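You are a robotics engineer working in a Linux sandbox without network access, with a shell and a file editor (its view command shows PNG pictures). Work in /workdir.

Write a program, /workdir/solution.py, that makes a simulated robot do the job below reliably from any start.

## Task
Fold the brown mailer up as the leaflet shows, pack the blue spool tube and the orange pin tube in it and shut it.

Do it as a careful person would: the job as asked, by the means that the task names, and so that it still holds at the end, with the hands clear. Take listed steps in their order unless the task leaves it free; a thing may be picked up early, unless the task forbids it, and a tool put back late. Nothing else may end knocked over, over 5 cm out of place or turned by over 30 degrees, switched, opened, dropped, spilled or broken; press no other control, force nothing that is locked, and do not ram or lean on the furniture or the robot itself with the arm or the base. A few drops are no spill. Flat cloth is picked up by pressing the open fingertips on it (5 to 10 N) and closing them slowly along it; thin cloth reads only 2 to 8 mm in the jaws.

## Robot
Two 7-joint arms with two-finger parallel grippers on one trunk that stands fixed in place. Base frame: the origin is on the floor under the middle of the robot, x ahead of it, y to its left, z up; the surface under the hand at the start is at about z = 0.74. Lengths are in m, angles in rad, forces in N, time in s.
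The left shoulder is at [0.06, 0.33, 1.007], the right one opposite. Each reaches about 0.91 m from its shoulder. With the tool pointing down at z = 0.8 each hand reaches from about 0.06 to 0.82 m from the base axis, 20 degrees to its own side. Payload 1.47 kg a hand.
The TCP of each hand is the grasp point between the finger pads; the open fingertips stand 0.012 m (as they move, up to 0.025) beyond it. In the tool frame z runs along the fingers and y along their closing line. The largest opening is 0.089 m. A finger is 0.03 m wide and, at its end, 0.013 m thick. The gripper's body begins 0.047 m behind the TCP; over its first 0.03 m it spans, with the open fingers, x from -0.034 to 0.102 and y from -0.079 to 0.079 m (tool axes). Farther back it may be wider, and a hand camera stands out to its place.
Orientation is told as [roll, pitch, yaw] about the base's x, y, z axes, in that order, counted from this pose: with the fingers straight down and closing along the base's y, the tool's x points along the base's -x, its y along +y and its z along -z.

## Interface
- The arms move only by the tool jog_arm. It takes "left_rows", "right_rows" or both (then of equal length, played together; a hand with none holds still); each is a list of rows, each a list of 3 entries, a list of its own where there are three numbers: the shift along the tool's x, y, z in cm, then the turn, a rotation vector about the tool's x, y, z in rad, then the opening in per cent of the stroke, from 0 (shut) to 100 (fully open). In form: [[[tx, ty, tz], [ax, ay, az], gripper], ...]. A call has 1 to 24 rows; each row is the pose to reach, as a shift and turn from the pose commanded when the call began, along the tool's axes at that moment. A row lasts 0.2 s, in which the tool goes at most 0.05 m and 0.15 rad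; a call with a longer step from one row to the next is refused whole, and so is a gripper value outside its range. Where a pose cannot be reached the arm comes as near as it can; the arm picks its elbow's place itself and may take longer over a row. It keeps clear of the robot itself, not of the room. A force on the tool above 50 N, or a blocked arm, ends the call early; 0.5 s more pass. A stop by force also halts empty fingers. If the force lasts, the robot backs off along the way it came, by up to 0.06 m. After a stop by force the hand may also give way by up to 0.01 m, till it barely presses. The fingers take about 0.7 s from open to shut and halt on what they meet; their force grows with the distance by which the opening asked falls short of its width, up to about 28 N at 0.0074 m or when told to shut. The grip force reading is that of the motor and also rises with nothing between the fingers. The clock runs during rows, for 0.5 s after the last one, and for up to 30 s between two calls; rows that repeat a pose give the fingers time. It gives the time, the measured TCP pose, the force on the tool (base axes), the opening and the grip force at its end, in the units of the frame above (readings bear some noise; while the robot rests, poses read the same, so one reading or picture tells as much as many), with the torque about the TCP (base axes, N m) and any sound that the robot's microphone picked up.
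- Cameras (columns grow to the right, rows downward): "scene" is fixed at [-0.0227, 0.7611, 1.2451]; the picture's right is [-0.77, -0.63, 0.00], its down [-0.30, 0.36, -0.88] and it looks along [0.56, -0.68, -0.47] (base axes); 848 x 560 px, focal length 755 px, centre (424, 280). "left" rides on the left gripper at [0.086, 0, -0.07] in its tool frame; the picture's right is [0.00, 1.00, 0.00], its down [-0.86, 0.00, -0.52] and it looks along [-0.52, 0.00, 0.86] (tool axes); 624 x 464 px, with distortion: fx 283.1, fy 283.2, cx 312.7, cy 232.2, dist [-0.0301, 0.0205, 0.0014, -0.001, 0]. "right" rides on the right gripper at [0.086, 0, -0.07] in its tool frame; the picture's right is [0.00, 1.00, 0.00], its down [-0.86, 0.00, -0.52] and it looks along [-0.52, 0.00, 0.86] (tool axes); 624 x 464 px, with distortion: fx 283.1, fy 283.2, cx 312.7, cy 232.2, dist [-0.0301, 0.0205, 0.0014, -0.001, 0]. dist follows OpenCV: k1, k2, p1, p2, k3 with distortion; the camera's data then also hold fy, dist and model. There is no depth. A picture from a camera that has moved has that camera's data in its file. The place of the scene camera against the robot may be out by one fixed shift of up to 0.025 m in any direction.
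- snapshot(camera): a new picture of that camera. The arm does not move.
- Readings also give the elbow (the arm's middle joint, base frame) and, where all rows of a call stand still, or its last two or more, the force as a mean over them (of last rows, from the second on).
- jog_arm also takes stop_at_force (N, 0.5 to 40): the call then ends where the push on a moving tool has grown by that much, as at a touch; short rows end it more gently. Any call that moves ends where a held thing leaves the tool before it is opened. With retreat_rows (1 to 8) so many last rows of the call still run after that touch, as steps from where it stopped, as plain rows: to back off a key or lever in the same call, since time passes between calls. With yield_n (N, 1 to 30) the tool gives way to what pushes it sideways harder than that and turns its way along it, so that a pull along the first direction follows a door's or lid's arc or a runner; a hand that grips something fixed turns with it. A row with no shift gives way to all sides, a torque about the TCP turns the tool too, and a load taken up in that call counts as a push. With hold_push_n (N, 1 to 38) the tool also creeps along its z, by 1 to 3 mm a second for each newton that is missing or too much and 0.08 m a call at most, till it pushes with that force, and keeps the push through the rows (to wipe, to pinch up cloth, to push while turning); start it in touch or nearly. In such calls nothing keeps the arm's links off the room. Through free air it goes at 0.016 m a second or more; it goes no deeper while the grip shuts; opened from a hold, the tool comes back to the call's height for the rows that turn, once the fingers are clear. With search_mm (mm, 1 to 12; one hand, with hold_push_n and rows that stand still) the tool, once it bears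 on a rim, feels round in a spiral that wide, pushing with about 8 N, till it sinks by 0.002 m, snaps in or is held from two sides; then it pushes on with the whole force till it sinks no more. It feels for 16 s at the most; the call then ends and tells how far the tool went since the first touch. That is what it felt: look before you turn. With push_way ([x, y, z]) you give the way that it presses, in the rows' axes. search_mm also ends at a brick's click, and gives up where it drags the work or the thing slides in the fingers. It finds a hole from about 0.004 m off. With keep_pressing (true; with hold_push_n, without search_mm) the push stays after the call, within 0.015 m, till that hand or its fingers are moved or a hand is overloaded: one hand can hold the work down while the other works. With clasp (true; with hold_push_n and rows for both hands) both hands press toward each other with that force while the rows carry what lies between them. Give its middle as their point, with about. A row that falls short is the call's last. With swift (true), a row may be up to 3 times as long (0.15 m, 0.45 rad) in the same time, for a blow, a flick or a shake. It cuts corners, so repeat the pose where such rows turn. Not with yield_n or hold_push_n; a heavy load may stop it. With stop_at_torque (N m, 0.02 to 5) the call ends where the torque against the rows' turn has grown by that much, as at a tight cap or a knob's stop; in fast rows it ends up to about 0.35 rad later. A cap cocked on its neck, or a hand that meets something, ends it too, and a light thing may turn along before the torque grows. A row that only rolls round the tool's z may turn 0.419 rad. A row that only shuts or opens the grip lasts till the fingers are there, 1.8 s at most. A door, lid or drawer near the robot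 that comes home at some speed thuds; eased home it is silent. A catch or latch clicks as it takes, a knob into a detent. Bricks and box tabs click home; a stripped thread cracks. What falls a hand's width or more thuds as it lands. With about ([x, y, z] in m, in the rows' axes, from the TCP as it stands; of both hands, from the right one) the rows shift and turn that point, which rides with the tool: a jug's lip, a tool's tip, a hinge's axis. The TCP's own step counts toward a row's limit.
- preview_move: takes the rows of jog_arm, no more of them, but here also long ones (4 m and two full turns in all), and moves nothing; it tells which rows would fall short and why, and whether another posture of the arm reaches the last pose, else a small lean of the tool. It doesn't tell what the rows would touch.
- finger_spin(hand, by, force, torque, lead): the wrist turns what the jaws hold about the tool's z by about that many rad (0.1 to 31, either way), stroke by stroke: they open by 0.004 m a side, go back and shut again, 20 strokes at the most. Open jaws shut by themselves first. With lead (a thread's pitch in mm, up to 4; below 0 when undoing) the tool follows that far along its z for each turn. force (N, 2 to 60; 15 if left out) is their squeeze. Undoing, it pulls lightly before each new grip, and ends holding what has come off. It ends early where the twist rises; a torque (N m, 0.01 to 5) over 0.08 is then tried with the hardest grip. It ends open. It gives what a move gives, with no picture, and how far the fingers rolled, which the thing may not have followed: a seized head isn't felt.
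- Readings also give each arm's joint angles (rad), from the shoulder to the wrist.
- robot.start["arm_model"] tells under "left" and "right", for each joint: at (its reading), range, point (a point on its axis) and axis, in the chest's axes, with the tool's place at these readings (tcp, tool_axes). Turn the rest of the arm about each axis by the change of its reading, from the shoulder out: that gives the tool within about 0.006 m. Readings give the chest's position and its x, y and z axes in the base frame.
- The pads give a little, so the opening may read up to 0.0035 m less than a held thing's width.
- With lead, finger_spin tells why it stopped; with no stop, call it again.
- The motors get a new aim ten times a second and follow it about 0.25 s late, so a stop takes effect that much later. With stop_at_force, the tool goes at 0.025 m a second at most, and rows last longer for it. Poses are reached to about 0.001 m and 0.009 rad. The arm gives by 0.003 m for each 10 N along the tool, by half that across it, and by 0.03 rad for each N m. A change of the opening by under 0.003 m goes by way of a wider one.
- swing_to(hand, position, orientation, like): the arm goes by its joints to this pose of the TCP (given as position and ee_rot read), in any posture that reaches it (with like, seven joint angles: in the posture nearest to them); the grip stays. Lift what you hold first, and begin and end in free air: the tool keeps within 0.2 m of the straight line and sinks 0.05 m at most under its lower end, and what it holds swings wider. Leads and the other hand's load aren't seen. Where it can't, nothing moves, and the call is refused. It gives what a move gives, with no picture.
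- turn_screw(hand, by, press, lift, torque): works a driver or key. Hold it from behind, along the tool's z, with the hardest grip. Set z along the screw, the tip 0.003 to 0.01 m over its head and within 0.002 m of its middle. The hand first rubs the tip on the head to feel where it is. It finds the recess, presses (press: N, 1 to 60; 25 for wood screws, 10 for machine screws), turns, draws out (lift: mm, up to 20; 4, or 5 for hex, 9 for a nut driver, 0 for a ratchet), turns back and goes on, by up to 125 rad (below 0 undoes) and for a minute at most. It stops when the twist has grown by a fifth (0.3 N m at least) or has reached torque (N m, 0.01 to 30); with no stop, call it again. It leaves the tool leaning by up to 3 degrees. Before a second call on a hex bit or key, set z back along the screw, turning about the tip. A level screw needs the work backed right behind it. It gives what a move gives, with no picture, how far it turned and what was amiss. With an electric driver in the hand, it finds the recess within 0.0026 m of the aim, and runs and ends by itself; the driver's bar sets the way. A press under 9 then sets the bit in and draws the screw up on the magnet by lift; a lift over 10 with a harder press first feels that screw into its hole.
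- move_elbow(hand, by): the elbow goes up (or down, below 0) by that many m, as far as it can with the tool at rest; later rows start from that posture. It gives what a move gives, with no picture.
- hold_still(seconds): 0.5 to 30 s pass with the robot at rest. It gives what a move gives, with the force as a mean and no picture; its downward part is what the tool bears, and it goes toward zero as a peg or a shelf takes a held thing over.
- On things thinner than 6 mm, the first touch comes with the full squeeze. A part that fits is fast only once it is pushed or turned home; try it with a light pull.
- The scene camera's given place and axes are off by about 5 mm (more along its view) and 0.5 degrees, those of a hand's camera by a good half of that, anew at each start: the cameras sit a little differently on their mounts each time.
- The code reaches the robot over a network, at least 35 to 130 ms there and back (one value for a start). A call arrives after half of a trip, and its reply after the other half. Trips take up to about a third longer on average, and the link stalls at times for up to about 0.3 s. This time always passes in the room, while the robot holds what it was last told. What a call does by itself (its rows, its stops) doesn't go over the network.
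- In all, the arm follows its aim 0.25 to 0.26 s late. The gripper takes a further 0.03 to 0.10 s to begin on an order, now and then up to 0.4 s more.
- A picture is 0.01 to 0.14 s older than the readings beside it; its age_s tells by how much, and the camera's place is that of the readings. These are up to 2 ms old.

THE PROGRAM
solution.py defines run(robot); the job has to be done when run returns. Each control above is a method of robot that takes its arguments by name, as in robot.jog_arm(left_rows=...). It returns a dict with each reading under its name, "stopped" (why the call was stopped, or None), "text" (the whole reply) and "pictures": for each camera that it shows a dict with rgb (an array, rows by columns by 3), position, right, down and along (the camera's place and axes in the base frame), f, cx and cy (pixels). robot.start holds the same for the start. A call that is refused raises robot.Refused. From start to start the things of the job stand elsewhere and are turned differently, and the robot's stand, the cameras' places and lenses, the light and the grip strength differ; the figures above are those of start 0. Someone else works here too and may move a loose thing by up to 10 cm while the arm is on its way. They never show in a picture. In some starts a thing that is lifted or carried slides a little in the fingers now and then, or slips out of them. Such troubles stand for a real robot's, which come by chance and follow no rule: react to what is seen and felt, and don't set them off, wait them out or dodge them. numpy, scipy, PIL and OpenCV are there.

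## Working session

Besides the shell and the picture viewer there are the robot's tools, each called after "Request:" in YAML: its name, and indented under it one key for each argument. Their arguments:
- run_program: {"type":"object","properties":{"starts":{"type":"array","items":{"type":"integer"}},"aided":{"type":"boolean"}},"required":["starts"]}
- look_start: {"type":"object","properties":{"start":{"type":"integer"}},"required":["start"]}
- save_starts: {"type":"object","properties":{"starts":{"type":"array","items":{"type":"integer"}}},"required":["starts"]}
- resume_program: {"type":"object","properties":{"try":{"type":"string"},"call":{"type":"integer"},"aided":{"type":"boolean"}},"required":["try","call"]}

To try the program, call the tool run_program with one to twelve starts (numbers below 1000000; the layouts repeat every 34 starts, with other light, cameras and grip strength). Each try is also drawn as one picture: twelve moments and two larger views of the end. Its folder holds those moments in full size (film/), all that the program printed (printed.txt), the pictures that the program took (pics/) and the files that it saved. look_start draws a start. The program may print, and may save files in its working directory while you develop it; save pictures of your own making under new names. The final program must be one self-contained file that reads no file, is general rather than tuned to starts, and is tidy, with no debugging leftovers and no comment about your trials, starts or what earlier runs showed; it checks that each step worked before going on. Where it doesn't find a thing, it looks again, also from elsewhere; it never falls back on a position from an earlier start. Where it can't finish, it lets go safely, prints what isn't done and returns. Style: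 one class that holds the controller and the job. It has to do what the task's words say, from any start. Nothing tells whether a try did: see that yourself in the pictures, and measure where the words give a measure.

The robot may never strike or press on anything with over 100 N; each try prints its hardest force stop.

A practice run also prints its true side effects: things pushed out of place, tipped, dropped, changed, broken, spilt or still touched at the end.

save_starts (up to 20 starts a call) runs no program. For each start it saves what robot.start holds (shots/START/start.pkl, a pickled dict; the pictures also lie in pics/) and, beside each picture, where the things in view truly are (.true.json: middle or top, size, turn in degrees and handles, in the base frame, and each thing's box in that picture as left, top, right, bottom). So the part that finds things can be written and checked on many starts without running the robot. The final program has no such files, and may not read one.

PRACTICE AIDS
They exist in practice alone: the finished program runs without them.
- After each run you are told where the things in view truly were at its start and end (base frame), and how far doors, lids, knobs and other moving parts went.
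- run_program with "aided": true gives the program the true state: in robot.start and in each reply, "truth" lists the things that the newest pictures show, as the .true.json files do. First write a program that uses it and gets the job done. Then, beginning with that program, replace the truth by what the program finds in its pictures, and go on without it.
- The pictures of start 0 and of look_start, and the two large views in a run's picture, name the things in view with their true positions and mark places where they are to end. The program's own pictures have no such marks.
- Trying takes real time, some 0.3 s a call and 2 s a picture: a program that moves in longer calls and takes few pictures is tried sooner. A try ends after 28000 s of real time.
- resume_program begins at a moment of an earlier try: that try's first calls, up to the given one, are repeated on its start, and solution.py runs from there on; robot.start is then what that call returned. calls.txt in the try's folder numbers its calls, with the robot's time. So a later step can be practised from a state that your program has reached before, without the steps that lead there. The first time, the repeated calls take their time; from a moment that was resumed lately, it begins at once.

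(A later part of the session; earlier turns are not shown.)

```bash
cd /workdir; cat src/a_head* src/b_model* src/c_pics* src/c2_ctl*
```

```text
"""Fold a roll-end mailer from its flat blank, pack two tubes in it and shut it.

Lengths are in mm and angles in degrees. The room frame has X to the robot's right, Y ahead
and Z up from the table top. The mailer frame lies in the middle of the mailer's floor, with
y toward the lid. A hand pose is the vector (tip x, y, z, lean x, lean y, spin, gap): the place
of the finger tips, how the hand leans from upright, the bearing of its camera and its opening.
"""
import re
from types import SimpleNamespace

import cv2
import numpy as np
from scipy.linalg import block_diag
from scipy.optimize import least_squares
from scipy.spatial.transform import Rotation

HANDS = ("left", "right")
CAMERAS = HANDS + ("scene",)
TO_ROOM = np.array([[0.0, -1, 0], [1, 0, 0], [0, 0, 1]])
TOOL_DOWN = np.diag([-1.0, 1, -1])
TABLE = np.array([0, 0, 0.74])
UP = np.array([0.0, 0, 1])
OPEN = 88.8
FINGER = 14.2
HALF = 1.5
MOUNT_SLACK = np.array([[3, 3, 3, 0.3, 0.3, 0.3]] * 2 + [[12, 12, 12, 0.5, 0.5, 0.5]])
CELL = 5
GRID = np.stack(np.meshgrid(np.arange(-850, 850, CELL), np.arange(200, 1050, CELL), [0.0]), -1)[:, :, 0]
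TABLE_TINT = (-0.29, -0.19)

TUBE_WIDTH = 26
BLUE = SimpleNamespace(name="blue spool tube", length=110, hand="left", hue=-1, least=1.05)
ORANGE = SimpleNamespace(name="orange pin tube", length=82, hand="right", hue=1, least=0.45)

SHOULDERS = {"left": np.array([0.06, 0.33, 1.007]), "right": np.array([0.06, -0.33, 1.007])}
LINKS = np.array([[0, 0, 0], [0, 0, 0], [0, 0, 0.293], [0.0525, 0, 0], [-0.0775, 0, 0.3425],
                  [0, 0, 0], [-0.076, 0, 0.097]])
FLANGE = 0.1498
JOINT_LOW = np.array([-3.054, -2.024, -3.054, -0.052, -3.054, -1.658, -3.054])
JOINT_HIGH = np.array([3.054, 2.059, 3.054, 3.159, 3.054, 3.106, 3.054])


class Setback(Exception):
    """A step went wrong and may be tried again."""


class Unfinished(Exception):
    """The job cannot go on."""


def vec(*values):
    return np.array(values, float)


def sin(angle):
    return np.sin(np.radians(angle))


def cos(angle):
    return np.cos(np.radians(angle))


def bearing(v):
    return np.degrees(np.arctan2(v[1], v[0]))


def wrap(angle, period=360):
    return (angle + period / 2) % period - period / 2


def turn_x(angle):
    c, s = cos(angle), sin(angle)
    return np.array([[1, 0, 0], [0, c, -s], [0, s, c]])


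def turn_y(angle):
    c, s = cos(angle), sin(angle)
    return np.array([[c, 0, s], [0, 1, 0], [-s, 0, c]])


def turn_z(angle):
    c, s = cos(angle), sin(angle)
    return np.array([[c, -s, 0], [s, c, 0], [0, 0, 1]])


def turn(rotation_vector):
    return Rotation.from_rotvec(rotation_vector, degrees=True).as_matrix()


def to_room(point):
    return TO_ROOM @ (np.asarray(point) - TABLE) * 1000


def corners(xs, ys, zs):
    return np.array([(x, y, z) for x in xs for y in ys for z in zs], float)


# Hand poses

def tip_length(gap):
    """How far the finger tips stand beyond the TCP at this opening."""
    return 55 * np.sqrt(1 - ((gap / 2 - 8.94) / 55) ** 2) - 30.04


def tool_axes(lean, spin):
    return turn((-lean[1], lean[0], 0)) @ turn_z(spin - 180) @ TOOL_DOWN


def pose(point, lean=(0, 0), spin=0, gap=0, contact=(0, 0, 0)):
    """The pose that brings contact (in tool axes, from between the finger tips) to point."""
    return np.r_[vec(*point) - tool_axes(lean, spin) @ vec(*contact), lean, spin, gap]


def pose_from_axes(tip, axes, gap, near_spin):
    back = -axes[:, 2]
    off = max(np.hypot(back[0], back[1]), 1e-9)
    lean = back[:2] / off * bearing((back[2], off))
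    spin = bearing(turn((lean[1], -lean[0], 0)) @ axes[:, 0])
    return np.r_[tip, lean, near_spin + wrap(spin - near_spin), gap]


def touching(point, normal, lean, spin):
    """The pose with the shut finger tips against the plane through point."""
    x, y, z = tool_axes(lean, spin).T @ normal
    depth = FINGER * abs(x) + max(7 * abs(y), 12.7 * abs(y) + 5 * z)
    return pose(vec(*point) + depth * normal, lean, spin)


def tcp(p):
    axes = tool_axes(p[3:5], p[5])
    return p[:3] - axes[:, 2] * tip_length(p[6]), axes


def moved(p, x=0, y=0, z=0):
    return p + vec(x, y, z, 0, 0, 0, 0)


def raised(p, z):
    return moved(p, z=z)


def opened(p, gap):
    return np.r_[p[:6], gap]


def carried(p, origin, yaw):
    """The pose p of a frame that lies at origin and is turned by yaw."""
    axes = turn_z(yaw)
    return np.r_[np.r_[origin, 0] + axes @ p[:3], axes[:2, :2] @ p[3:5], p[5] + yaw, p[6]]


def mirrored(p):
    return vec(-p[0], p[1], p[2], -p[3], p[4], 180 - p[5], p[6])


def mirrored_in_y(p):
    return vec(p[0], -p[1], p[2], p[3], -p[4], 360 - p[5], p[6])


def hook(hinge, length, angle, depth, bite=0, x=35, lean=27):
    """The narrow side of the fingers under the end of a panel that points at the robot.

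    The panel is hinged at y = hinge and stands at angle; the finger tips reach depth past its end.
    """
    axes = turn_x(-angle)
    end = vec(x, hinge, HALF) + axes @ vec(0, bite - length, -HALF)
    way = vec(0, -sin(lean), cos(lean)) if angle < 90 - lean else -axes[:, 1]
    return pose(end - depth * way, (0, -lean), 270, contact=(-FINGER, 0, 0))


def shoulder(hand):
    return to_room(SHOULDERS[hand])[:2]


def reaching_lean(hand, point):
    """Upright where the arm reaches so, else leaning toward its shoulder."""
    way = shoulder(hand) - point[:2]
    distance = np.linalg.norm(way)
    return way / distance * np.clip((distance - 680) / 4.2, 0, 35)


def hand_shapes(p):
    """Convex hulls that cover a hand at pose p, as arrays of corners."""
    place, axes = tcp(p)
    half, tip = p[6] / 2, tip_length(p[6])
    shapes = [corners((-36, 36), (-54, 54), (-47, -150)), corners((-60, -30), (-24, 24), (-78, -127)),
              corners((36, 106), (-16, 16), (-72, -128))]
    for side in (vec(1, 1, 1), vec(1, -1, 1)):
        shapes.append(corners((-15, 15), (half, half + 13), (tip, tip - 38)) * side)
        shapes.append(np.r_[corners((-15, 15), (half + 2, half + 13), (tip - 14,)),
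                            corners((-15, 15), (half + 2, half + 36), (tip - 62,)),
                            corners((-15, 15), (14, 50), (-60,))] * side)
        shapes.append(corners((-8, 8), (50, 88), (-47, -95)) * side)
    return [shape @ axes.T + place for shape in shapes]


# Arm kinematics, in the robot's own base frame (m, rad)

def forward(hand, joints):
    """The TCP, the tool's axes, and a point on and the direction of each joint's axis."""
    sign = -1 if hand == "left" else 1
    place, axes, points, hinges = SHOULDERS[hand], np.eye(3), [], []
    for index, (link, angle) in enumerate(zip(LINKS, np.degrees(joints))):
        place = place + axes @ link
        points.append(place)
        hinges.append(axes[:, 1] if index % 2 else axes[:, 2] * sign)
        axes = axes @ (turn_y(angle) if index % 2 else turn_z(sign * angle))
    return place + axes[:, 2] * FLANGE, axes * vec(-1, -1, 1), np.array(points), np.array(hinges)


def posture(hand, p):
    """Joint angles with the elbow upright for a room pose, and by how many mm they miss it."""
    place, axes = tcp(p)
    place, axes = TO_ROOM.T @ place / 1000 + TABLE, TO_ROOM.T @ axes
    sign = 1 if hand == "left" else -1
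    way = bearing(TO_ROOM @ (place - SHOULDERS[hand]))
    joints = vec(sign * np.radians(way - 90), 0, 0, 2, 0, 1, sign * np.radians(p[5] - way))
    for _ in range(60):
        tip, tool, points, hinges = forward(hand, joints)
        error = np.r_[place - tip, 0.3 * Rotation.from_matrix(axes @ tool.T).as_rotvec()]
        jacobian = np.r_[np.cross(hinges, tip - points).T, 0.3 * hinges.T]
        inverse = jacobian.T @ np.linalg.inv(jacobian @ jacobian.T + 1e-5 * np.eye(6))
        step = inverse @ error - 0.3 * joints[2] * (np.eye(7) - inverse @ jacobian)[:, 2]
        joints = np.clip(joints + step / max(1, abs(step).max() / 0.3), JOINT_LOW, JOINT_HIGH)
        if abs(step).max() < 2e-4:
            break
    return joints, 1000 * np.linalg.norm(error)


# The mailer: panels of card, each hinged to its parent along its own x axis

def both_halves(*half):
    return list(half) + [(-x, y) for x, y in half[::-1]]


def mailer_panels():
    """name: (parent, middle of the hinge on the parent, bearing of the hinge, outline)."""
    ear = [(3.3, 0), (3.3, 46), (6, 47.9), (40.5, 47.9), (54.6, 23), (56.4, 0)]
    wing = [(1.5, 0), (3, 8.5), (13.5, 25), (32, 41.7), (45, 49.8), (75.5, 49.8), (93, 0)]
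    panels = {
        "floor": (None, (0, 0), 0, both_halves((88.3, -51.5), (88.3, 51.5))),
        "front": ("floor", (0, -51.5), 180, both_halves((85, 0), (85, 58.4), (11, 58.4), (8, 52), (3, 48.4))),
        "back": ("floor", (0, 51.5), 0, both_halves((85, 0), (85, 59.1))),
        "lid": ("back", (0, 59.1), 0, both_halves((77, 0), (77, 99.4))),
        "flap": ("lid", (0, 99.4), 0, both_halves((71.8, 0), (71.6, 33), (66, 45.3), (55, 52.6))),
    }
    for side, k in (("left", -1), ("right", 1)):
        for name, parent, x, outline in (("front ear", "front", -85 * k, ear),
                                         ("back ear", "back", 85 * k, ear), ("wing", "lid", 77 * k, wing)):
            sign = -np.sign(x)
            panels[f"{side} {name}"] = (parent, (x, 0), 90 * sign, [(a * sign, b) for a, b in outline])
        panels[f"{side} outer"] = ("floor", (88.3 * k, 0), -90 * k, both_halves((52.8, 0), (52.8, 59)))
        panels[f"{side} top"] = (f"{side} outer", (0, 59), 0, both_halves((48.6, 0), (48.6, 6.7)))
        panels[f"{side} inner"] = (f"{side} top", (0, 6.7), 0, both_halves((48.4, 0), (45.6, 57.6), (10, 57.6), (7, 60.2)))
    return panels


def mailer_model():
    """The panels as masks, with points along their edges and over their faces."""
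    panels = mailer_panels()
    names = list(panels)
    masks = np.zeros((len(names), 400, 400), np.uint8)
    carries = np.eye(len(names), dtype=bool)
    edges, faces = [], []
    for index, (parent, _, _, outline) in enumerate(panels.values()):
        outline = np.array(outline, np.float32)
        if cv2.contourArea(outline, True) < 0:
            outline = outline[::-1]
        cv2.fillPoly(masks[index], [np.round((outline + (100, 80)) * 32).astype(np.int32)], 1, shift=4)
        if parent:
            carries[index] |= carries[names.index(parent)]
        for a, b in zip(outline, np.roll(outline, -1, 0)):
            length = np.linalg.norm(b - a)
            count = round(length / 6)
            edges += [(index, *(a + (b - a) * (i + 0.5) / count), *((b - a) / length)) for i in range(count)]
        faces += [(index, x, y) for x in range(-77, 78, 22) for y in range(-35, 100, 22)
                  if cv2.pointPolygonTest(outline, (x, y), True) > 4]
    edges, faces = np.array(edges), np.array(faces)
    return SimpleNamespace(panels=panels, names=names, masks=masks, carries=carries,
                           edge_panel=edges[:, 0].astype(int), edge=edges[:, 1:3], edge_way=edges[:, 3:],
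                           face_panel=faces[:, 0].astype(int), face=faces[:, 1:])


MODEL = mailer_model()


def panel_frames(state):
    """Origins and axes of all panels. A state is X, Y, yaw and the fold of each further panel."""
    origins, axes = [vec(state[0], state[1], HALF)], [turn_z(state[2])]
    for (parent, hinge, way, _), fold in zip(list(MODEL.panels.values())[1:], state[3:]):
        index = MODEL.names.index(parent)
        origins.append(origins[index] + axes[index][:, :2] @ hinge)
        axes.append(axes[index] @ turn_z(way) @ turn_x(fold))
    return np.array(origins), np.array(axes)


def on_panels(frames, panel, points):
    return frames[0][panel] + np.einsum("nij,nj->ni", frames[1][panel][:, :, :2], points)


def first_card(frames, eye, points):
    """Where the rays from eye to points first meet card, as a share of their length."""
    origins, axes = frames
    start = np.einsum("pji,pj->pi", axes, eye - origins)[:, None]
    way = (points - eye) @ axes
    first = np.full(len(points), np.inf)
    for face in (-HALF, HALF):
        share = (face - start[..., 2]) / (way[..., 2] + 1e-9)
        cell = np.clip((start[..., :2] + share[..., None] * way[..., :2] + (100, 80)) * 2 + 0.5, 0, 399).astype(int)
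        met = MODEL.masks[np.arange(len(axes))[:, None], cell[..., 1], cell[..., 0]] & (share > 0)
        first = np.minimum(first, np.where(met, share, np.inf).min(0))
    return first


# Pictures

def project(view, points):
    """Pixels and depths of room points."""
    local = (points - view.eye) @ view.axes
    depth = np.maximum(local[..., 2], 5)
    return local[..., :2] / depth[..., None] * view.focal + view.centre, depth


def shadow(view, shape):
    """The outline in a view of the part of a convex shape that lies before the camera, or None."""
    depth = (shape - view.eye) @ view.axes[:, 2] - 12
    front, behind = shape[depth > 0], shape[depth <= 0]
    if not len(front):
        return None
    share = depth[depth > 0, None] / (depth[depth > 0, None] - depth[depth <= 0])
    cuts = front[:, None] + share[..., None] * (behind - front[:, None])
    return cv2.convexHull(project(view, np.r_[front, cuts.reshape(-1, 3)])[0].astype(np.int32))


def sample(image, pixels):
    """Values of an image at pixels; zero outside it."""
    flat = pixels.reshape(-1, 2).astype(np.float32)
    rows = np.resize(flat, (len(flat) // 1000 + 1, 1000, 2))
    return cv2.remap(image, rows, None, cv2.INTER_LINEAR).ravel()[:len(flat)].reshape(pixels.shape[:-1])


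def ramp(values, low, high):
    return np.clip((values - low) / (high - low), 0, 1)


def tints(rgb):
    """Log ratios of red to green and green to blue, which shade does not change, and brightness."""
    light = np.log(cv2.GaussianBlur(rgb.astype(np.float32), (0, 0), 0.6) + 1)
    return light[..., 0] - light[..., 1], light[..., 1] - light[..., 2], light.mean(2)


def card_tint(rgb):
    """The card's tints in a picture, from the pair of peaks that card and table make."""
    red, yellow, _ = tints(rgb)
    counts = np.histogram2d(red.ravel(), yellow.ravel(), 100, ((-0.4, 0.6), (-0.2, 0.8)))[0]
    counts = cv2.GaussianBlur(counts, (0, 0), 1.2)
    pairs = counts[42:72, 34:70] * counts[13:43, 14:50]
    i, j = np.unravel_index(pairs.argmax(), pairs.shape)
    return 0.025 + i / 100, 0.145 + j / 100


def match_edges(view, frames, reach):
    """Look for the model's edges in a view, within reach of where the frames put them.

    An edge with nothing of the mailer behind it shows as the end of the card's colour; a cut
    edge in front of other card shows as a dark line. Gives the edges that can be seen, the
    picture's normal to each, how far along it the match lies and how good that is.
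    """
    panel = MODEL.edge_panel
    points = on_panels(frames, panel, MODEL.edge)
    axes = frames[1][panel]
    way = np.einsum("nij,nj->ni", axes[:, :, :2], MODEL.edge_way)
    outward = np.cross(way, axes[:, :, 2])
    pixels, depth = project(view, points)
    ray = (points - view.eye) / np.linalg.norm(points - view.eye, axis=1)[:, None]
    across = np.cross(way, ray)
    sideways = np.linalg.norm(across, axis=1)
    across *= (np.sign((across * outward).sum(1) + 1e-9) / (sideways + 1e-9))[:, None]
    rim = points + across * HALF * abs((across * axes[:, :, 2]).sum(1))[:, None]
    grain = depth / view.focal[0]
    outline = np.ones(len(points), bool)
    for beyond in (0.8, 1.5 + 2.5 * grain[:, None]):
        outline &= np.isinf(first_card(frames, view.eye, rim + across * beyond))
    facing = -(outward * ray).sum(1) > 0.35
    clear = first_card(frames, view.eye, points + 0.6 * outward) > 1
    behind = first_card(frames, view.eye, rim + across * 2) < np.inf
    cut = ~outline & facing & clear & behind & (MODEL.edge[:, 1] > 1) & (grain < 0.9)
    points = np.where(outline[:, None], rim, points)
    pixels = project(view, points)[0]
    tangent = project(view, points + way)[0] - pixels
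    normal = tangent[:, ::-1] * (1, -1) / (np.linalg.norm(tangent, axis=1)[:, None] + 1e-9)
    normal *= np.sign(((project(view, points + across)[0] - pixels) * normal).sum(1))[:, None]
    keep = (outline | cut) & (sideways > 0.25) & (depth > 40) & (sample(view.free, pixels) > 0.99)
    points, pixels, normal, tangent, grain, outline, panel = (
        a[keep] for a in (points, pixels, normal, tangent, grain, outline, panel))

    pitch = np.maximum(reach / grain / 10, 0.5)
    steps = np.arange(-16, 17)
    line = pixels[:, None] + normal[:, None] * (pitch[:, None] * steps)[..., None]
    band = line + tangent[:, None] * vec(-2, -1, 0, 1, 2)[:, None, None, None]
    card, dark = (sample(image, band).mean(0) for image in (view.card, view.dark))
    free = sample(view.free, line) > 0.99
    step = sum(w * (np.roll(card, i, 1) - np.roll(card, -i, 1)) for i, w in enumerate((0.3, 0.3, 0.25, 0.15), 1))
    ridge = (np.roll(dark, 1, 1) + 2 * dark + np.roll(dark, -1, 1)) / 4
    response = np.where(outline[:, None], step, ridge) * (np.roll(free, 4, 1) & np.roll(free, -4, 1))
    best = (response * (1 - (steps / 20) ** 2))[:, 6:27].argmax(1) + 6
    around = np.take_along_axis(response, best[:, None] + np.arange(-2, 3), 1)
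    quality = around[:, 2]
    peak = np.maximum(around - 0.5 * quality[:, None], 0) + 1e-6
    offset = (steps[best] + peak @ np.arange(-2, 3) / peak.sum(1)) * pitch
    return SimpleNamespace(points=points, panel=panel, normal=normal, offset=offset, quality=quality,
                           grain=grain, outline=outline, pixels=pixels)


def edge_slopes(view, frames, match):
    """How far each matched edge moves in the picture with the mailer's state and the cameras' mounts."""
    local = (match.points - view.eye) @ view.axes
    pull = match.normal * view.focal / local[:, 2:]
    pull = np.c_[pull, -(pull * local[:, :2]).sum(1) / local[:, 2]]
    force = pull @ view.axes.T
    hinges = np.r_[[UP], frames[1][1:, :, 0]]
    torque = (np.cross(match.points[:, None] - frames[0], force[:, None]) * hinges).sum(2)
    mounts = np.zeros((len(pull), *MOUNT_SLACK.shape))
    mounts[:, CAMERAS.index(view.camera)] = np.c_[-pull, np.radians(np.cross(pull, local))]
    return np.c_[force[:, :2], np.radians(torque) * MODEL.carries[match.panel],
                 mounts.reshape(len(pull), MOUNT_SLACK.size)]


def tube_corners(tube, place):
    """The corners of a tube that lies at X, Y, bearing of its axis and height of its underside."""
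    box = corners(vec(-0.5, 0.5) * tube.length, vec(-0.5, 0.5) * TUBE_WIDTH, (0, TUBE_WIDTH))
    return box @ turn_z(place[2]).T + place[[0, 1, 3]]


def tube_blobs(view, tube):
    """Patches of a tube's colour in a view: their size against its own, place and outline."""
    mask = (tube.hue * (view.red + view.yellow) > tube.least) & (view.light > 3) & (view.free > 0)
    mask = cv2.morphologyEx(mask.astype(np.uint8), cv2.MORPH_CLOSE, np.ones((5, 5), np.uint8))
    blobs = []
    for contour in cv2.findContours(mask, cv2.RETR_EXTERNAL, cv2.CHAIN_APPROX_SIMPLE)[0]:
        hull = cv2.convexHull(contour)[:, 0].astype(np.float32)
        ray = view.axes @ np.r_[(vec(*cv2.minAreaRect(hull)[0]) - view.centre) / view.focal, 1]
        depth = (TUBE_WIDTH / 2 - view.eye[2]) / min(ray[2], -1e-3)
        size = cv2.contourArea(hull) * (depth / view.focal[0]) ** 2 / (tube.length * TUBE_WIDTH)
        if 0.15 < size < 3.5 and cv2.contourArea(hull) > 60:
            blobs.append(SimpleNamespace(view=view, hull=hull, size=size, place=(view.eye + depth * ray)[:2]))
    return blobs


def fit_tube(tube, blobs, height):
    """The place of a tube from how far its patches extend in each direction, and the misfit."""
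    angles = np.arange(0, 360, 15)
    ways = np.c_[cos(angles), sin(angles)]
    seen = []
    for blob in blobs:
        extents = blob.hull @ ways.T
        whole = sample(blob.view.free, blob.hull[extents.argmax(0)] + 4 * ways) > 0.99
        seen.append((blob.view, extents.max(0), whole))

    def misfit(place):
        errors = []
        for view, extents, whole in seen:
            pixels, depth = project(view, tube_corners(tube, np.r_[place, height]))
            grain = depth.mean() / view.focal[0]
            error = (pixels @ ways.T).max(0) - 0.5 - 1 / grain - extents
            errors.append(np.where(whole, error, np.minimum(error, 0)) / (1 + 0.5 / grain))
        return np.concatenate(errors)

    middle = np.mean([blob.place for blob in blobs], 0)
    best = min((least_squares(misfit, np.r_[middle, yaw], loss="soft_l1", max_nfev=25) for yaw in range(0, 180, 45)),
               key=lambda result: result.cost)
    return np.r_[best.x, height], np.median(abs(best.fun))


# The table, as maps over GRID

def footprint(*outlines):
    cells = np.zeros(GRID.shape[:2], np.uint8)
    for outline in outlines:
        points = np.round((outline[:, :2] - GRID[0, 0, :2]) / CELL).astype(np.int32)
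        cv2.fillConvexPoly(cells, cv2.convexHull(points), 1)
    return cells


def mailer_footprint(state):
    origins, axes = panel_frames(state)
    return footprint(*(origin + np.array(panel[3]) @ frame[:, :2].T
                       for origin, frame, panel in zip(origins, axes, MODEL.panels.values())))


def grown(cells, x, y):
    return cv2.dilate(cells, np.ones((2 * round(y / CELL) + 1, 2 * round(x / CELL) + 1), np.uint8))


def cells_showing(views, red, yellow):
    """The cells in which a view shows these tints, counted from the card's."""
    cells = np.zeros(GRID.shape[:2], np.uint8)
    for view in views:
        colour = (abs(view.red - red) < 0.06) & (abs(view.yellow - yellow) < 0.08)
        colour = cv2.medianBlur(colour.astype(np.uint8), 5) * view.free
        cells |= sample(colour, project(view, GRID)[0]) > 0.5
    return cv2.morphologyEx(cells, cv2.MORPH_OPEN, np.ones((5, 5), np.uint8))


class MailerJob:
    """The controller and the job.

    Steps are written for the mailer's left side, with the left hand working and the right hand
    helping. With side set to "right" they are mirrored and the hands change roles.
    """

    def __init__(self, robot):
        self.robot = robot
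        self.reading = robot.start
        self.aimed = {}
        for hand, sign in zip(HANDS, (1, -1)):
            way = bearing(to_room(self.reading[hand + "_position"])[:2] - shoulder(hand))
            self.aimed[hand] = pose(UP, spin=way + sign * np.degrees(self.reading[hand + "_joint angles"][6]))
            self.aimed[hand] = self.measured(hand)
        self.tint = {}
        self.mounts = np.zeros(MOUNT_SLACK.shape)
        self.mounts_known = np.diag(MOUNT_SLACK.ravel() ** -2)
        self.state = np.zeros(len(MODEL.names) + 2)
        self.side = "left"
        self.holder = None
        self.tubes = {}
        self.edge = self.sides = self.clear = self.home = self.stand = None

    # Moving

    @property
    def worker(self):
        return self.side

    @property
    def helper(self):
        return "right" if self.side == "left" else "left"

    def panel(self, name):
        return MODEL.names.index(name if name in MODEL.names else f"{self.side} {name}")

    def fold(self, name):
        return self.state[self.panel(name) + 2]

    def in_room(self, p):
        return carried(p if self.side == "left" else mirrored(p), self.state[:2], self.state[2])

    def in_mailer(self, p):
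        p = carried(moved(p, -self.state[0], -self.state[1]), (0, 0), -self.state[2])
        return p if self.side == "left" else mirrored(p)

    def gap(self, hand):
        return min(OPEN, 1000 * self.reading[hand + "_finger_gap"])

    def force(self, hand):
        return TO_ROOM @ self.reading[hand + "_wrist_force"]

    def measured(self, hand):
        axes = TO_ROOM @ Rotation.from_euler("xyz", self.reading[hand + "_ee_rot"]).as_matrix() @ TOOL_DOWN
        tip = to_room(self.reading[hand + "_position"]) + axes[:, 2] * tip_length(self.gap(hand))
        return pose_from_axes(tip, axes, self.gap(hand), self.aimed[hand][5])

    def resume(self):
        """After a stop the hands are aimed at where they stand."""
        for hand in HANDS:
            self.aimed[hand] = opened(self.measured(hand), self.aimed[hand][6])

    def jog(self, ways, speed=40, turn_rate=7.5, hold=0, **options):
        """Take hands together through their lists of room poses, by speed mm and turn_rate degrees a row.

        Card that slides off between open fingers stops the robot as a lost load does; then the move
        goes on. A grip that matters is checked by its width afterwards.
        """
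        rows = {hand: [self.aimed[hand]] for hand in ways}
        for index in range(max(map(len, ways.values()))):
            legs = {hand: (rows[hand][-1], way[min(index, len(way) - 1)]) for hand, way in ways.items()}
            count = 1 + int(max(max(np.linalg.norm(tcp(b)[0] - tcp(a)[0]) / speed, np.linalg.norm((b - a)[:3]) / speed,
                                    np.linalg.norm((b - a)[3:6]) / turn_rate, abs(b[6] - a[6]) / 25)
                                for a, b in legs.values()))
            for hand, (a, b) in legs.items():
                rows[hand] += list(np.linspace(a, b, count + 1)[1:])
        rows = {hand: way[1:] + way[-1:] * hold for hand, way in rows.items()}
        for first in range(0, max(map(len, rows.values())), 24):
            orders = {}
            for hand, way in rows.items():
                place, axes = tcp(self.aimed[hand])
                orders[hand + "_rows"] = [[(axes.T @ (tcp(p)[0] - place) / 10).tolist(),
                                           Rotation.from_matrix(axes.T @ tcp(p)[1]).as_rotvec().tolist(),
                                           float(np.clip(100 * p[6] / OPEN, 0, 100))] for p in way[first:first + 24]]
            self.reading = self.robot.jog_arm(**orders, **options)
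            self.aimed.update({hand: way[first:first + 24][-1] for hand, way in rows.items()})
            slip = re.search(r"row (\d+).*left the tool", self.reading["stopped"] or "")
            if slip:
                rest = {hand: rows.get(hand, [])[first + int(slip[1]):] or [self.aimed[hand]] for hand in HANDS}
                self.resume()
                return self.jog(rest, speed, turn_rate, **options)
            if self.reading["stopped"] or "out of reach" in self.reading["text"]:
                self.resume()
                raise Setback(self.reading["stopped"] or "out of reach")

    def swing(self, hand, p):
        """Take a hand through free air to a room pose, with its elbow upright."""
        p = opened(p, self.aimed[hand][6])
        if abs(p - self.aimed[hand]).max() < 1.5:
            return
        place, axes = tcp(p)
        try:
            self.reading = self.robot.swing_to(
                hand=hand, position=(TO_ROOM.T @ place / 1000 + TABLE).tolist(), like=posture(hand, p)[0].tolist(),
                orientation=Rotation.from_matrix(TO_ROOM.T @ axes @ TOOL_DOWN).as_euler("xyz").tolist())
        except self.robot.Refused:
            self.jog({hand: [p]})
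            return
        self.aimed[hand] = p
        if self.reading["stopped"]:
            self.resume()
            raise Setback(self.reading["stopped"])

    def move(self, work=None, assist=None, **options):
        """Jog the working and the helping hand through a pose, or a list of poses, in the mailer's frame."""
        self.jog({hand: [self.in_room(p) for p in np.atleast_2d(way)]
                  for hand, way in ((self.worker, work), (self.helper, assist)) if way is not None}, **options)

    def reach(self, work=None, assist=None):
        """Swing the hands to poses in the mailer's frame."""
        for hand, p in ((self.worker, work), (self.helper, assist)):
            if p is not None:
                self.swing(hand, self.in_room(p))

    def pose_of(self, hand):
        return self.in_mailer(self.aimed[hand])

    def wait(self, seconds):
        self.reading = self.robot.hold_still(seconds=seconds)

    def back_off(self, *hands):
        """Draw hands back along their fingers and then up, clear of everything."""
        for hand in hands:
            for _ in range(3):
                p = self.aimed[hand]
                loose = opened(p, min(OPEN, self.gap(hand) + 10)) if self.gap(hand) > 2 else p
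                back = moved(loose, *(-np.clip(130 - p[2], 30, 70) * tcp(p)[1][:, 2]))
                try:
                    self.jog({hand: [loose, loose, back]}, speed=12)
                    self.jog({hand: [raised(back, max(0, 150 - back[2]))]})
                    break
                except Setback:
                    continue

    def achieve(self, what, done, step, check, tries=3):
        """Do a step and check on it until it is done."""
        for _ in range(tries):
            if done():
                return
            try:
                step()
            except Setback:
                self.back_off(*(hand for hand in HANDS if hand != self.holder))
            check()
        if not done():
            raise Unfinished(what)

    def crease(self, name, step, rest, enough, *hands):
        """Do a step until a panel, which it should leave at rest degrees, stays at enough or more."""
        guesses = [{name: angle} for angle in (rest, *range(0, 125, 20))]
        self.achieve(f"the {name} panel does not stay folded", lambda: self.fold(name) >= enough, step,
                     lambda: self.look(*(hands or (self.worker,)), guesses=guesses))
```

```bash
cd /workdir; cat src/d_vis* src/e_lay*
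```

```text
    # Seeing

    def view(self, camera, picture=None):
        """A picture as maps of colours, with the pixels that the robot leaves free."""
        picture = picture or self.robot.snapshot(camera=camera)["pictures"][camera]
        focal, centre = vec(picture["f"], picture.get("fy", picture["f"])), vec(picture["cx"], picture["cy"])
        lens = np.array([[focal[0], 0, centre[0]], [0, focal[1], centre[1]], [0, 0, 1]])
        rgb = cv2.undistort(np.ascontiguousarray(picture["rgb"]), lens, vec(*picture.get("dist", [0] * 5)))
        tint = self.tint.setdefault(camera, card_tint(rgb))
        red, yellow, light = tints(rgb)
        red, yellow = red - tint[0], yellow - tint[1]
        axes = TO_ROOM @ np.array([picture[key] for key in ("right", "down", "along")]).T
        view = SimpleNamespace(camera=camera, focal=focal, centre=centre, red=red, yellow=yellow, light=light,
                               mount=(to_room(picture["position"]), Rotation.from_matrix(axes).as_matrix()))
        self.aim(view)
        view.card = ramp(red, -0.24, -0.04) * ramp(red, 0.3, 0.18)
        view.dark = ramp(cv2.morphologyEx(light, cv2.MORPH_BLACKHAT, np.ones((11, 11))), 0.05, 0.5)
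        hidden = np.ones(red.shape, np.uint8)
        hidden[3:-3, 3:-3] = 0
        for shape in self.robot_shapes():
            outline = shadow(view, shape)
            if outline is not None:
                cv2.fillConvexPoly(hidden, outline, 1)
        view.free = 1 - cv2.dilate(hidden, np.ones((7, 7), np.uint8)).astype(np.float32)
        return view

    def aim(self, view):
        """Place a view's camera where it was found to sit on its mount."""
        eye, axes = view.mount
        error = self.mounts[CAMERAS.index(view.camera)]
        view.eye, view.axes = eye + axes @ error[:3], axes @ turn(error[3:])

    def robot_shapes(self):
        ball = np.array([p / np.linalg.norm(p) for p in corners(*[(-1, 0, 1)] * 3) if p.any()])
        shapes = []
        for hand in HANDS:
            shapes += hand_shapes(self.measured(hand))
            tip, tool, joints, _ = forward(hand, self.reading[hand + "_joint angles"])
            chain = [to_room(p) for p in (SHOULDERS[hand] - 0.3 * UP, *joints[1:5], joints[6], tip - 0.15 * tool[:, 2])]
            for a, b, radius in zip(chain, chain[1:], (85, 85, 80, 75, 70, 52)):
                shapes.append(np.r_[a + radius * ball, b + radius * ball])
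        return shapes

    def fit(self, views, state, slack, calibrate=False):
        """Fit the mailer's state to the views; slack tells how far each part of it may be off.

        Gives the state, a score of the edges found against those missed, and the share of the
        outline that was found. With calibrate the cameras' mounts are fitted too.
        """
        size = len(state)
        start = np.r_[state, self.mounts.ravel()]
        known = block_diag(np.diag(slack ** -2.0), self.mounts_known + (0 if calibrate else 1e8) * np.eye(self.mounts.size))
        values = start.copy()
        for reach in (16, 12, 8, 5, 3, 2, 2):
            frames = panel_frames(values[:size])
            matches = [match_edges(view, frames, reach) for view in views]
            rows = np.concatenate([edge_slopes(view, frames, match) for view, match in zip(views, matches)])
            offset, quality, grain, outline = (np.concatenate([getattr(match, key) for match in matches])
                                               for key in ("offset", "quality", "grain", "outline"))
            weight = 0.2 * ramp(quality, 0.15, 0.5) / (0.5 + (0.6 / grain) ** 2)
            step = np.zeros(len(values))
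            for _ in range(5):
                misfit = (offset - rows @ step) / (0.4 + 0.25 * reach / grain)
                weighted = rows.T * (weight / (1 + misfit ** 2) ** 2)
                normal = weighted @ rows + known
                step = np.linalg.solve(normal, weighted @ offset - known @ (values - start))
            values += step
            self.mounts = values[size:].reshape(self.mounts.shape).copy()
            for view in views:
                self.aim(view)
        if calibrate:
            self.mounts_known = np.linalg.inv(np.linalg.inv(normal)[size:, size:])
        found = (quality > 0.25) & (abs(offset) < 1.2 + 1.2 / grain)
        return SimpleNamespace(state=values[:size], score=(found - 0.5).sum(),
                               share=found[outline].sum() / (outline.sum() + 5))

    def search(self, views, state, spans, steps):
        """The state, shifted and turned within spans, whose panels best cover card in the views."""
        points = on_panels(panel_frames(np.r_[0, 0, 0, state[3:]]), MODEL.face_panel, MODEL.face)
        maps = [cv2.GaussianBlur((view.card - 0.6) * view.free, (0, 0), 2) for view in views]
        best = state[:3]
        for _ in range(2):
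            xs, ys, yaws = (b + np.arange(-(a // s), a // s + 1) * s for b, a, s in zip(best, spans, steps))
            places = corners(xs, ys, (0,))
            scores = np.array([sum(sample(image, project(view, places[:, None] + points @ turn_z(yaw).T)[0]).sum(1)
                                   for view, image in zip(views, maps)) for yaw in yaws])
            i, j = np.unravel_index(scores.argmax(), scores.shape)
            best = np.r_[places[j, :2], yaws[i]]
            spans, steps = vec(*steps) * 1.4, vec(*steps) / 3
        return np.r_[best[:2], wrap(best[2]), state[3:]]

    def track(self, views, guesses=({},), calibrate=False):
        """Update the mailer's state from views. The guesses say how its panels may have been folded."""
        last = self.state.copy()
        last[3:] *= abs(last[3:]) > 6
        for lost in (False, True):
            fits = []
            for guess in guesses:
                state, slack = last.copy(), np.r_[10, 10, 4, np.where(last[3:], 5, 1.5)]
                for name, angle in guess.items():
                    state[self.panel(name) + 2], slack[self.panel(name) + 2] = angle, 20
                if lost:
                    state = self.search(views, state, (130, 130, 40), (26, 26, 13))
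                fits.append(self.fit(views, state, slack))
            top = max(fit.score for fit in fits)
            best = next(fit for fit in fits if fit.score > top - 2)
            if best.share > 0.6:
                self.state = (self.fit(views, best.state, slack, True) if calibrate else best).state
                return
        raise Setback("the mailer is not to be seen")

    def outlook(self, hand):
        """The room pose from which a hand's camera looks down on its side of the mailer."""
        p = pose((-165, 0, 140), (-20, 0), 0, self.aimed[hand][6])
        return carried(p if hand == "left" else mirrored(p), self.state[:2], self.state[2])

    def look(self, *hands, guesses=({},), calibrate=False):
        """Find the mailer from the outlooks of these hands, and from higher up if that fails."""
        for height in (0, 70):
            for hand in hands:
                self.swing(hand, raised(self.outlook(hand), height))
            views = [self.view(camera) for camera in (*hands, "scene")]
            try:
                self.track(views, guesses, calibrate)
                return views
            except Setback as setback:
                trouble = str(setback)
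        raise Unfinished(trouble)

    def tube_in(self, views, tube, height=0):
        """The place of a tube in the views, or None."""
        blobs = [blob for view in views for blob in tube_blobs(view, tube)
                 if self.sides[0] - 40 < blob.place[0] < self.sides[1] + 40 and self.edge - 60 < blob.place[1] < 1100]
        groups = [[b for b in blobs if np.linalg.norm(b.place - a.place) < 60] for a in blobs]
        if not groups:
            return None
        group = max(groups, key=lambda group: sum(min(blob.size, 1) for blob in group))
        largest = {blob.view.camera: blob for blob in sorted(group, key=lambda blob: blob.size)}
        place, misfit = fit_tube(tube, list(largest.values()), height)
        return place if misfit < 3 else None

    # Finding the things and laying them out

    def survey(self):
        """Find the blank, calibrate the cameras on it from two sides, and map the table."""
        slack = np.r_[30, 30, 15, np.full(16, 0.3)]
        for ahead in (470, 560, 420):
            self.mounts, self.mounts_known = 0 * self.mounts, np.diag(MOUNT_SLACK.ravel() ** -2)
            self.bring({"left": pose((-200, ahead, 300), (0, 10), -90), "right": pose((200, ahead, 300), (0, 10), 270)})
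            overview = [self.view(camera) for camera in CAMERAS]
            state = self.search(overview, np.r_[0, 580, 0, 0 * self.state[3:]], (420, 240, 180), (30, 30, 15))
            first = self.fit(overview, state, slack, True)
            x, y = np.clip(first.state[:2], (-120, 480), (120, 600))
            self.bring({"left": pose((x - 150, y, 220), spin=90), "right": pose((x + 150, y, 220), spin=90)})
            views = [self.view(camera) for camera in CAMERAS]
            second = self.fit(views, first.state, slack, True)
            if min(first.share, second.share) > 0.75:
                break
        else:
            raise Unfinished("no flat blank is to be seen")
        self.state = second.state
        for view in overview:
            self.aim(view)
        self.map_table(overview + views, views[:2])

    def map_table(self, views, facing_robot):
        """Find the table's edge and ends, what of it is clear, and the place for folding."""
        xs, ys = GRID[0, :, 0], GRID[:, 0, 1]
        near = cells_showing(facing_robot, *TABLE_TINT)[:, abs(xs) < 450]
        self.edge = np.median(ys[near.argmax(0)[near.any(0)]]) - CELL / 2
        table = cells_showing(views, *TABLE_TINT)
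        self.sides = xs[table[(ys > self.edge) & (ys < self.edge + 250)].mean(0) > 0.3][[0, -1]]
        self.clear = table | cells_showing(views, 0, 0) & grown(mailer_footprint(self.state), 10, 10)
        for tube in (BLUE, ORANGE):
            self.tubes[tube.name] = place = self.find_tube(tube, views)
            self.clear |= grown(footprint(tube_corners(tube, place)), 25, 25)
        self.clear = cv2.morphologyEx(self.clear, cv2.MORPH_CLOSE, np.ones((7, 7), np.uint8))
        self.clear[ys < self.edge] = 0
        blocked = (ys > self.edge + 280) & (self.clear[:, abs(xs + 40) < 75].mean(1) < 0.8)
        self.home = vec(-40, max(self.edge + 40, min(self.edge + 78, ys[blocked].min() - 275, 412)), 0)
        self.stand = vec(-40, max(445, self.home[1]), 0)

    def wedged(self, place):
        """How deep the blank's far end lies under something that stands on the table."""
        under = mailer_footprint(np.r_[place, self.state[3:]]) & (1 - self.clear) & (GRID[..., 1] > place[1] + 190)
        depth = CELL * under.sum(0).max()
        return depth if depth > CELL and abs(place[2]) < 40 and place[1] > self.home[1] + 10 else 0

    def next_stroke(self, place):
        """Where one stroke takes the blank: first toward the table's edge, then round its middle."""
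        def middle(p):
            return p[:2] + 55 * vec(-sin(p[2]), cos(p[2]))

        if self.wedged(place):
            return place + vec(sin(place[2]), -cos(place[2]), 0) * min(self.wedged(place) + 40, place[1] - self.home[1])
        shift, swivel = middle(self.home) - middle(place), np.clip(-place[2], -45, 45)
        if shift[1] < -25 and (abs(swivel) > 8 or abs(shift[0]) > 40):
            shift[0] = swivel = 0
        goal = np.r_[middle(place) + shift / max(1, np.linalg.norm(shift) / 130), place[2] + swivel]
        return np.r_[2 * goal[:2] - middle(goal), goal[2]]

    def needed_room(self):
        """The cells that the blank sweeps on its way home, and that the hands need round it there."""
        cells = footprint(corners((-330, 330), (self.home[1] - self.stand[1] - 110, 135), (0,)) + self.stand)
        place = self.state[:3]
        for _ in range(7):
            goal = self.next_stroke(place)
            for between in np.linspace(place, goal, 8):
                cells |= mailer_footprint(np.r_[between, self.state[3:]])
            place = goal
        return cells

    def in_the_way(self, tube):
        place = self.tubes[tube.name]
        return (grown(footprint(tube_corners(tube, place)), 20, 20) & self.needed_room()).any()

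    def parking_place(self, tube):
        """The nearest place where a tube, pointing ahead, is out of the way and easy to reach."""
        bad = grown(self.needed_room(), 50, tube.length / 2 + 35) | grown(1 - self.clear, 60, tube.length / 2 + 25)
        if tube.hand == "right":
            bad |= GRID[..., 0] > self.sides[1] - 105
        distance = np.linalg.norm(GRID[..., :2] - shoulder(tube.hand), axis=2)
        cost = np.linalg.norm(GRID[..., :2] - self.tubes[tube.name][:2], axis=2)
        cost[(bad > 0) | (distance > 670) | (distance < 340) | (GRID[..., 0] * shoulder(tube.hand)[0] < 0)] = np.inf
        if np.isinf(cost.min()):
            raise Unfinished(f"there is no room to put the {tube.name} aside")
        return np.r_[GRID[np.unravel_index(cost.argmin(), cost.shape)][:2], 90, 0]

    def park(self, tube):
        """Move a tube that lies in the way, or too far off for an upright hand."""
        def done():
            return not self.in_the_way(tube) and np.linalg.norm(self.tubes[tube.name][:2] - shoulder(tube.hand)) < 690

        def step():
            goal = self.parking_place(tube)
            held = self.pick(tube, by_ends=False)
            pitch = np.degrees(np.arcsin(tcp(held)[1][2, 0]))
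            down = pose((goal[0], goal[1], held[2] + 1), (0, -pitch), 90, held[6])
            self.swing(tube.hand, raised(down, 55))
            self.set_down(tube, [raised(down, 15)], down, 50)
            self.jog({tube.hand: [raised(self.aimed[tube.hand], 110)]})

        def check():
            self.tubes[tube.name] = self.find_tube(tube, [self.view(tube.hand)])

        self.achieve(f"the {tube.name} is in the way", done, step, check, 5)

    def rake(self):
        """Draw a wedged blank out, with a finger of each hand behind a side panel."""
        start, goal = self.state[:3].copy(), self.next_stroke(self.state[:3])
        ways = {}
        for hand, x in zip(HANDS, (-180, 180)):
            spot = carried(pose((x, 75, 0)), start[:2], start[2])
            finger = touching((x, 46 + FINGER, 0), UP, (0, -max(10, np.linalg.norm(reaching_lean(hand, spot)))), 90)
            ways[hand] = [carried(moved(finger, y=14), start[:2], start[2]), carried(finger, goal[:2], goal[2])]
        self.bring({hand: raised(way[0], 110) for hand, way in ways.items()})
        self.jog({hand: [raised(way[0], 14)] for hand, way in ways.items()}, hold=1)
        self.jog(ways, speed=6, hold=1)
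        self.jog({hand: [moved(way[1], 0, 4, 15), raised(way[1], 140)] for hand, way in ways.items()})
        self.state[:3] = goal

    def drag(self):
        """Slide the flat blank one stroke toward home, under a finger of each hand."""
        start = self.state[:3].copy()
        goal = self.next_stroke(start)
        goal += np.clip(0.2 * (goal - start), (-12, -12, -5), (12, 12, 5))
        spots = [(x * k, y) for x, y in ((120, 0), (180, 0), (50, 0), (55, -80), (108, -76), (55, 80), (108, 78),
                                         (45, 160), (100, 165)) for k in (-1, 1)]

        def ends(spot):
            return np.array([place[:2] + turn_z(place[2])[:2, :2] @ spot for place in (start, goal)])

        def merit(pair):
            left, right = map(ends, pair)
            far = max(np.linalg.norm(way - shoulder(hand), axis=1).max() for hand, way in zip(HANDS, (left, right)))
            near = min(left[:, 1].min(), right[:, 1].min())
            return (min((right - left)[:, 0].min(), 235) - 4 * max(0, max(self.edge + 30, 380) - near)
                    - max(0, far - 660) - 0.1 * abs(ends(np.mean(pair, 0) - (0, 20)) - (start[:2], goal[:2])).max()
                    - 0.05 * np.linalg.norm(np.subtract(*pair)))

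        ways = {}
        for hand, spot in zip(HANDS, max(((a, b) for a in spots for b in spots), key=merit)):
            lean = reaching_lean(hand, ends(spot)[0])
            way = [carried(pose((*spot, 3)), place[:2], place[2]) for place in np.linspace(start, goal, 5)]
            ways[hand] = [touching(p[:3], UP, lean, 90 + p[5] - (start[2] + goal[2]) / 2) for p in way]
        self.bring({hand: raised(way[0], 110) for hand, way in ways.items()})
        self.jog({hand: [raised(way[0], 12)] for hand, way in ways.items()}, hold=1)
        self.jog({hand: [raised(way[0], -6)] for hand, way in ways.items()}, speed=6, hold=1)
        self.jog({hand: [raised(p, -6) for p in way[1:]] for hand, way in ways.items()}, speed=12, turn_rate=3.5, hold=1)
        self.jog({hand: [raised(way[-1], 15), raised(way[-1], 140)] for hand, way in ways.items()})
        self.state[:3] = start + 0.82 * (goal - start)

    def bring(self, poses):
        """Take both hands to room poses side by side, first the one that moves away from the other."""
        order = HANDS if poses["left"][0] < self.aimed["left"][0] else HANDS[::-1]
        for hand in order:
            self.swing(hand, poses[hand])

    def lay_out(self):
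        """Put the tubes aside and the blank square to the table's edge, with its front wall over it."""
        def done():
            return (abs(self.state[:3] - self.home) < (10, 5, 2)).all()

        def step():
            for tube in (BLUE, ORANGE):
                self.park(tube)
            if self.wedged(self.state[:3]):
                self.rake()
            else:
                self.drag()

        def check():
            views = [self.view(camera) for camera in CAMERAS]
            try:
                self.track(views, calibrate=True)
            except Setback:
                self.survey()

        for tube in (BLUE, ORANGE):
            self.park(tube)
        self.achieve("the blank does not slide into place", done, step, check, 12)
        self.look(*HANDS, calibrate=True)

    # Handling the tubes

    def find_tube(self, tube, views):
        """The place of a tube, from these views or else from further ones."""
        sign = np.sign(shoulder(tube.hand)[0])
        for x, y in ((300, 480), (150, 620), (350, 620), (50, 480), (None, None)):
            place = self.tube_in(views, tube)
            if place is not None:
                return place
            if x:
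                self.jog({tube.hand: [raised(self.aimed[tube.hand], max(0, 260 - self.aimed[tube.hand][2]))]})
                self.swing(tube.hand, pose((sign * x, y, 290), (0, 0), 90 + 180 * sign))
                views = [self.view(camera) for camera in CAMERAS]
        raise Unfinished(f"the {tube.name} is not to be seen")

    def pick(self, tube, by_ends):
        """Take a tube from the table by its sides or its ends, and lift it. Gives the pose of the grip."""
        hand, width = tube.hand, tube.length if by_ends else TUBE_WIDTH
        easy = 53 if hand == "left" else 127

        def grip(gap):
            place = self.tubes[tube.name]
            lean = reaching_lean(hand, place)
            spin = easy + wrap(place[2] + 90 * by_ends - easy, 180)
            axes = tool_axes(lean, spin)
            height = max(10, 6 + FINGER * abs(axes[2, 0]) + (gap / 2 + 7) * abs(axes[2, 1]))
            return pose(np.r_[place[:2], 13] + axes[:, 2] * (height - 13) / axes[2, 2], lean, spin, gap)

        def back(p, distance):
            return moved(p, *(-distance * tcp(p)[1][:, 2]))

        wide = OPEN if by_ends else 55
        for distance in (120, 55, 55, 55):
            before = self.tubes[tube.name]
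            if distance > 100 or np.linalg.norm((back(grip(wide), distance) - self.aimed[hand])[:6]) > 90:
                self.swing(hand, back(grip(wide), 120))
            self.jog({hand: [back(grip(wide), distance)]}, hold=1)
            self.tubes[tube.name] = self.find_tube(tube, [self.view(hand)])
            if distance < 100 and np.linalg.norm(self.tubes[tube.name][:2] - before[:2]) < 6:
                break
        self.jog({hand: [back(grip(wide), 26)]}, hold=1)
        self.jog({hand: [grip(wide)]}, stop_at_force=8)
        self.jog({hand: [grip(width - 8)]}, speed=4, hold=4)
        if abs(self.gap(hand) - width) > 4:
            raise Setback("the grip missed")
        held = self.aimed[hand]
        self.jog({hand: [raised(held, 60)]}, speed=20)
        return held

    def set_down(self, tube, way, down, gap):
        """Lower a held tube along a way of room poses until it is down, and open to gap."""
        hand = tube.hand
        self.jog({hand: way}, speed=20, hold=1)
        if self.gap(hand) < down[6] + 3:
            raise Setback("the tube slipped out")
        try:
            self.jog({hand: [down]}, stop_at_force=10)
        except Setback:
            if self.aimed[hand][2] > down[2] + 15:
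                raise
        self.jog({hand: [opened(self.aimed[hand], gap)]}, hold=3)

    def in_box(self, tube):
        """The corners of a tube in the mailer's frame."""
        return (tube_corners(tube, self.tubes[tube.name]) - np.r_[self.state[:2], 0]) @ turn_z(self.state[2])

    def pack(self, tube):
        """Lay the blue tube along the box's middle, or the orange one before it."""
        hand = self.side = tube.hand

        def done():
            return (abs(self.in_box(tube).mean(0)[:2]) < (60, 45)).all()

        def step():
            gap = self.pick(tube, by_ends=tube is ORANGE)[6]
            self.jog({hand: [raised(self.aimed[hand], 50)]})
            self.track([self.view(self.helper), self.view("scene")])
            if tube is BLUE:
                self.reach(pose((-220, -40, 120), (0, -10), 0))
                way = [pose((0, y, z), (0, -24), 0, gap) for y, z in ((-17, 105), (-7, 70), (6, 40), (11, 27))]
                wide = 33
            else:
                self.reach(pose((-220, -40, 120), (0, 0), -90))
                y = np.clip(self.in_box(BLUE)[:, 1].min() - 22, -29, -22)
                way = [pose((0, y - back, z), (0, -4), -90, gap) for back, z in ((6, 100), (3, 70), (0, 28), (0, 14))]
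                wide = OPEN
            way = [self.in_room(p) for p in way]
            self.set_down(tube, way[:-1], way[-1], wide)
            self.jog({hand: [opened(p, wide) for p in way[1::-1]]}, speed=20)
            self.move(pose((-190, -40, 150), (0, 0), self.pose_of(hand)[5], wide))

        def check():
            self.look(*HANDS)
            self.move(pose((-100, -10, 130), (-10, -5), 0))
            views = [self.view(hand)]
            self.move(pose((-165, 0, 140), (-20, 0), 0))
            inside = self.tube_in(views, tube, 2 * HALF)
            self.tubes[tube.name] = self.find_tube(tube, views) if inside is None else inside

        self.achieve(f"the {tube.name} is not in the box", done, step, check, 5)
```

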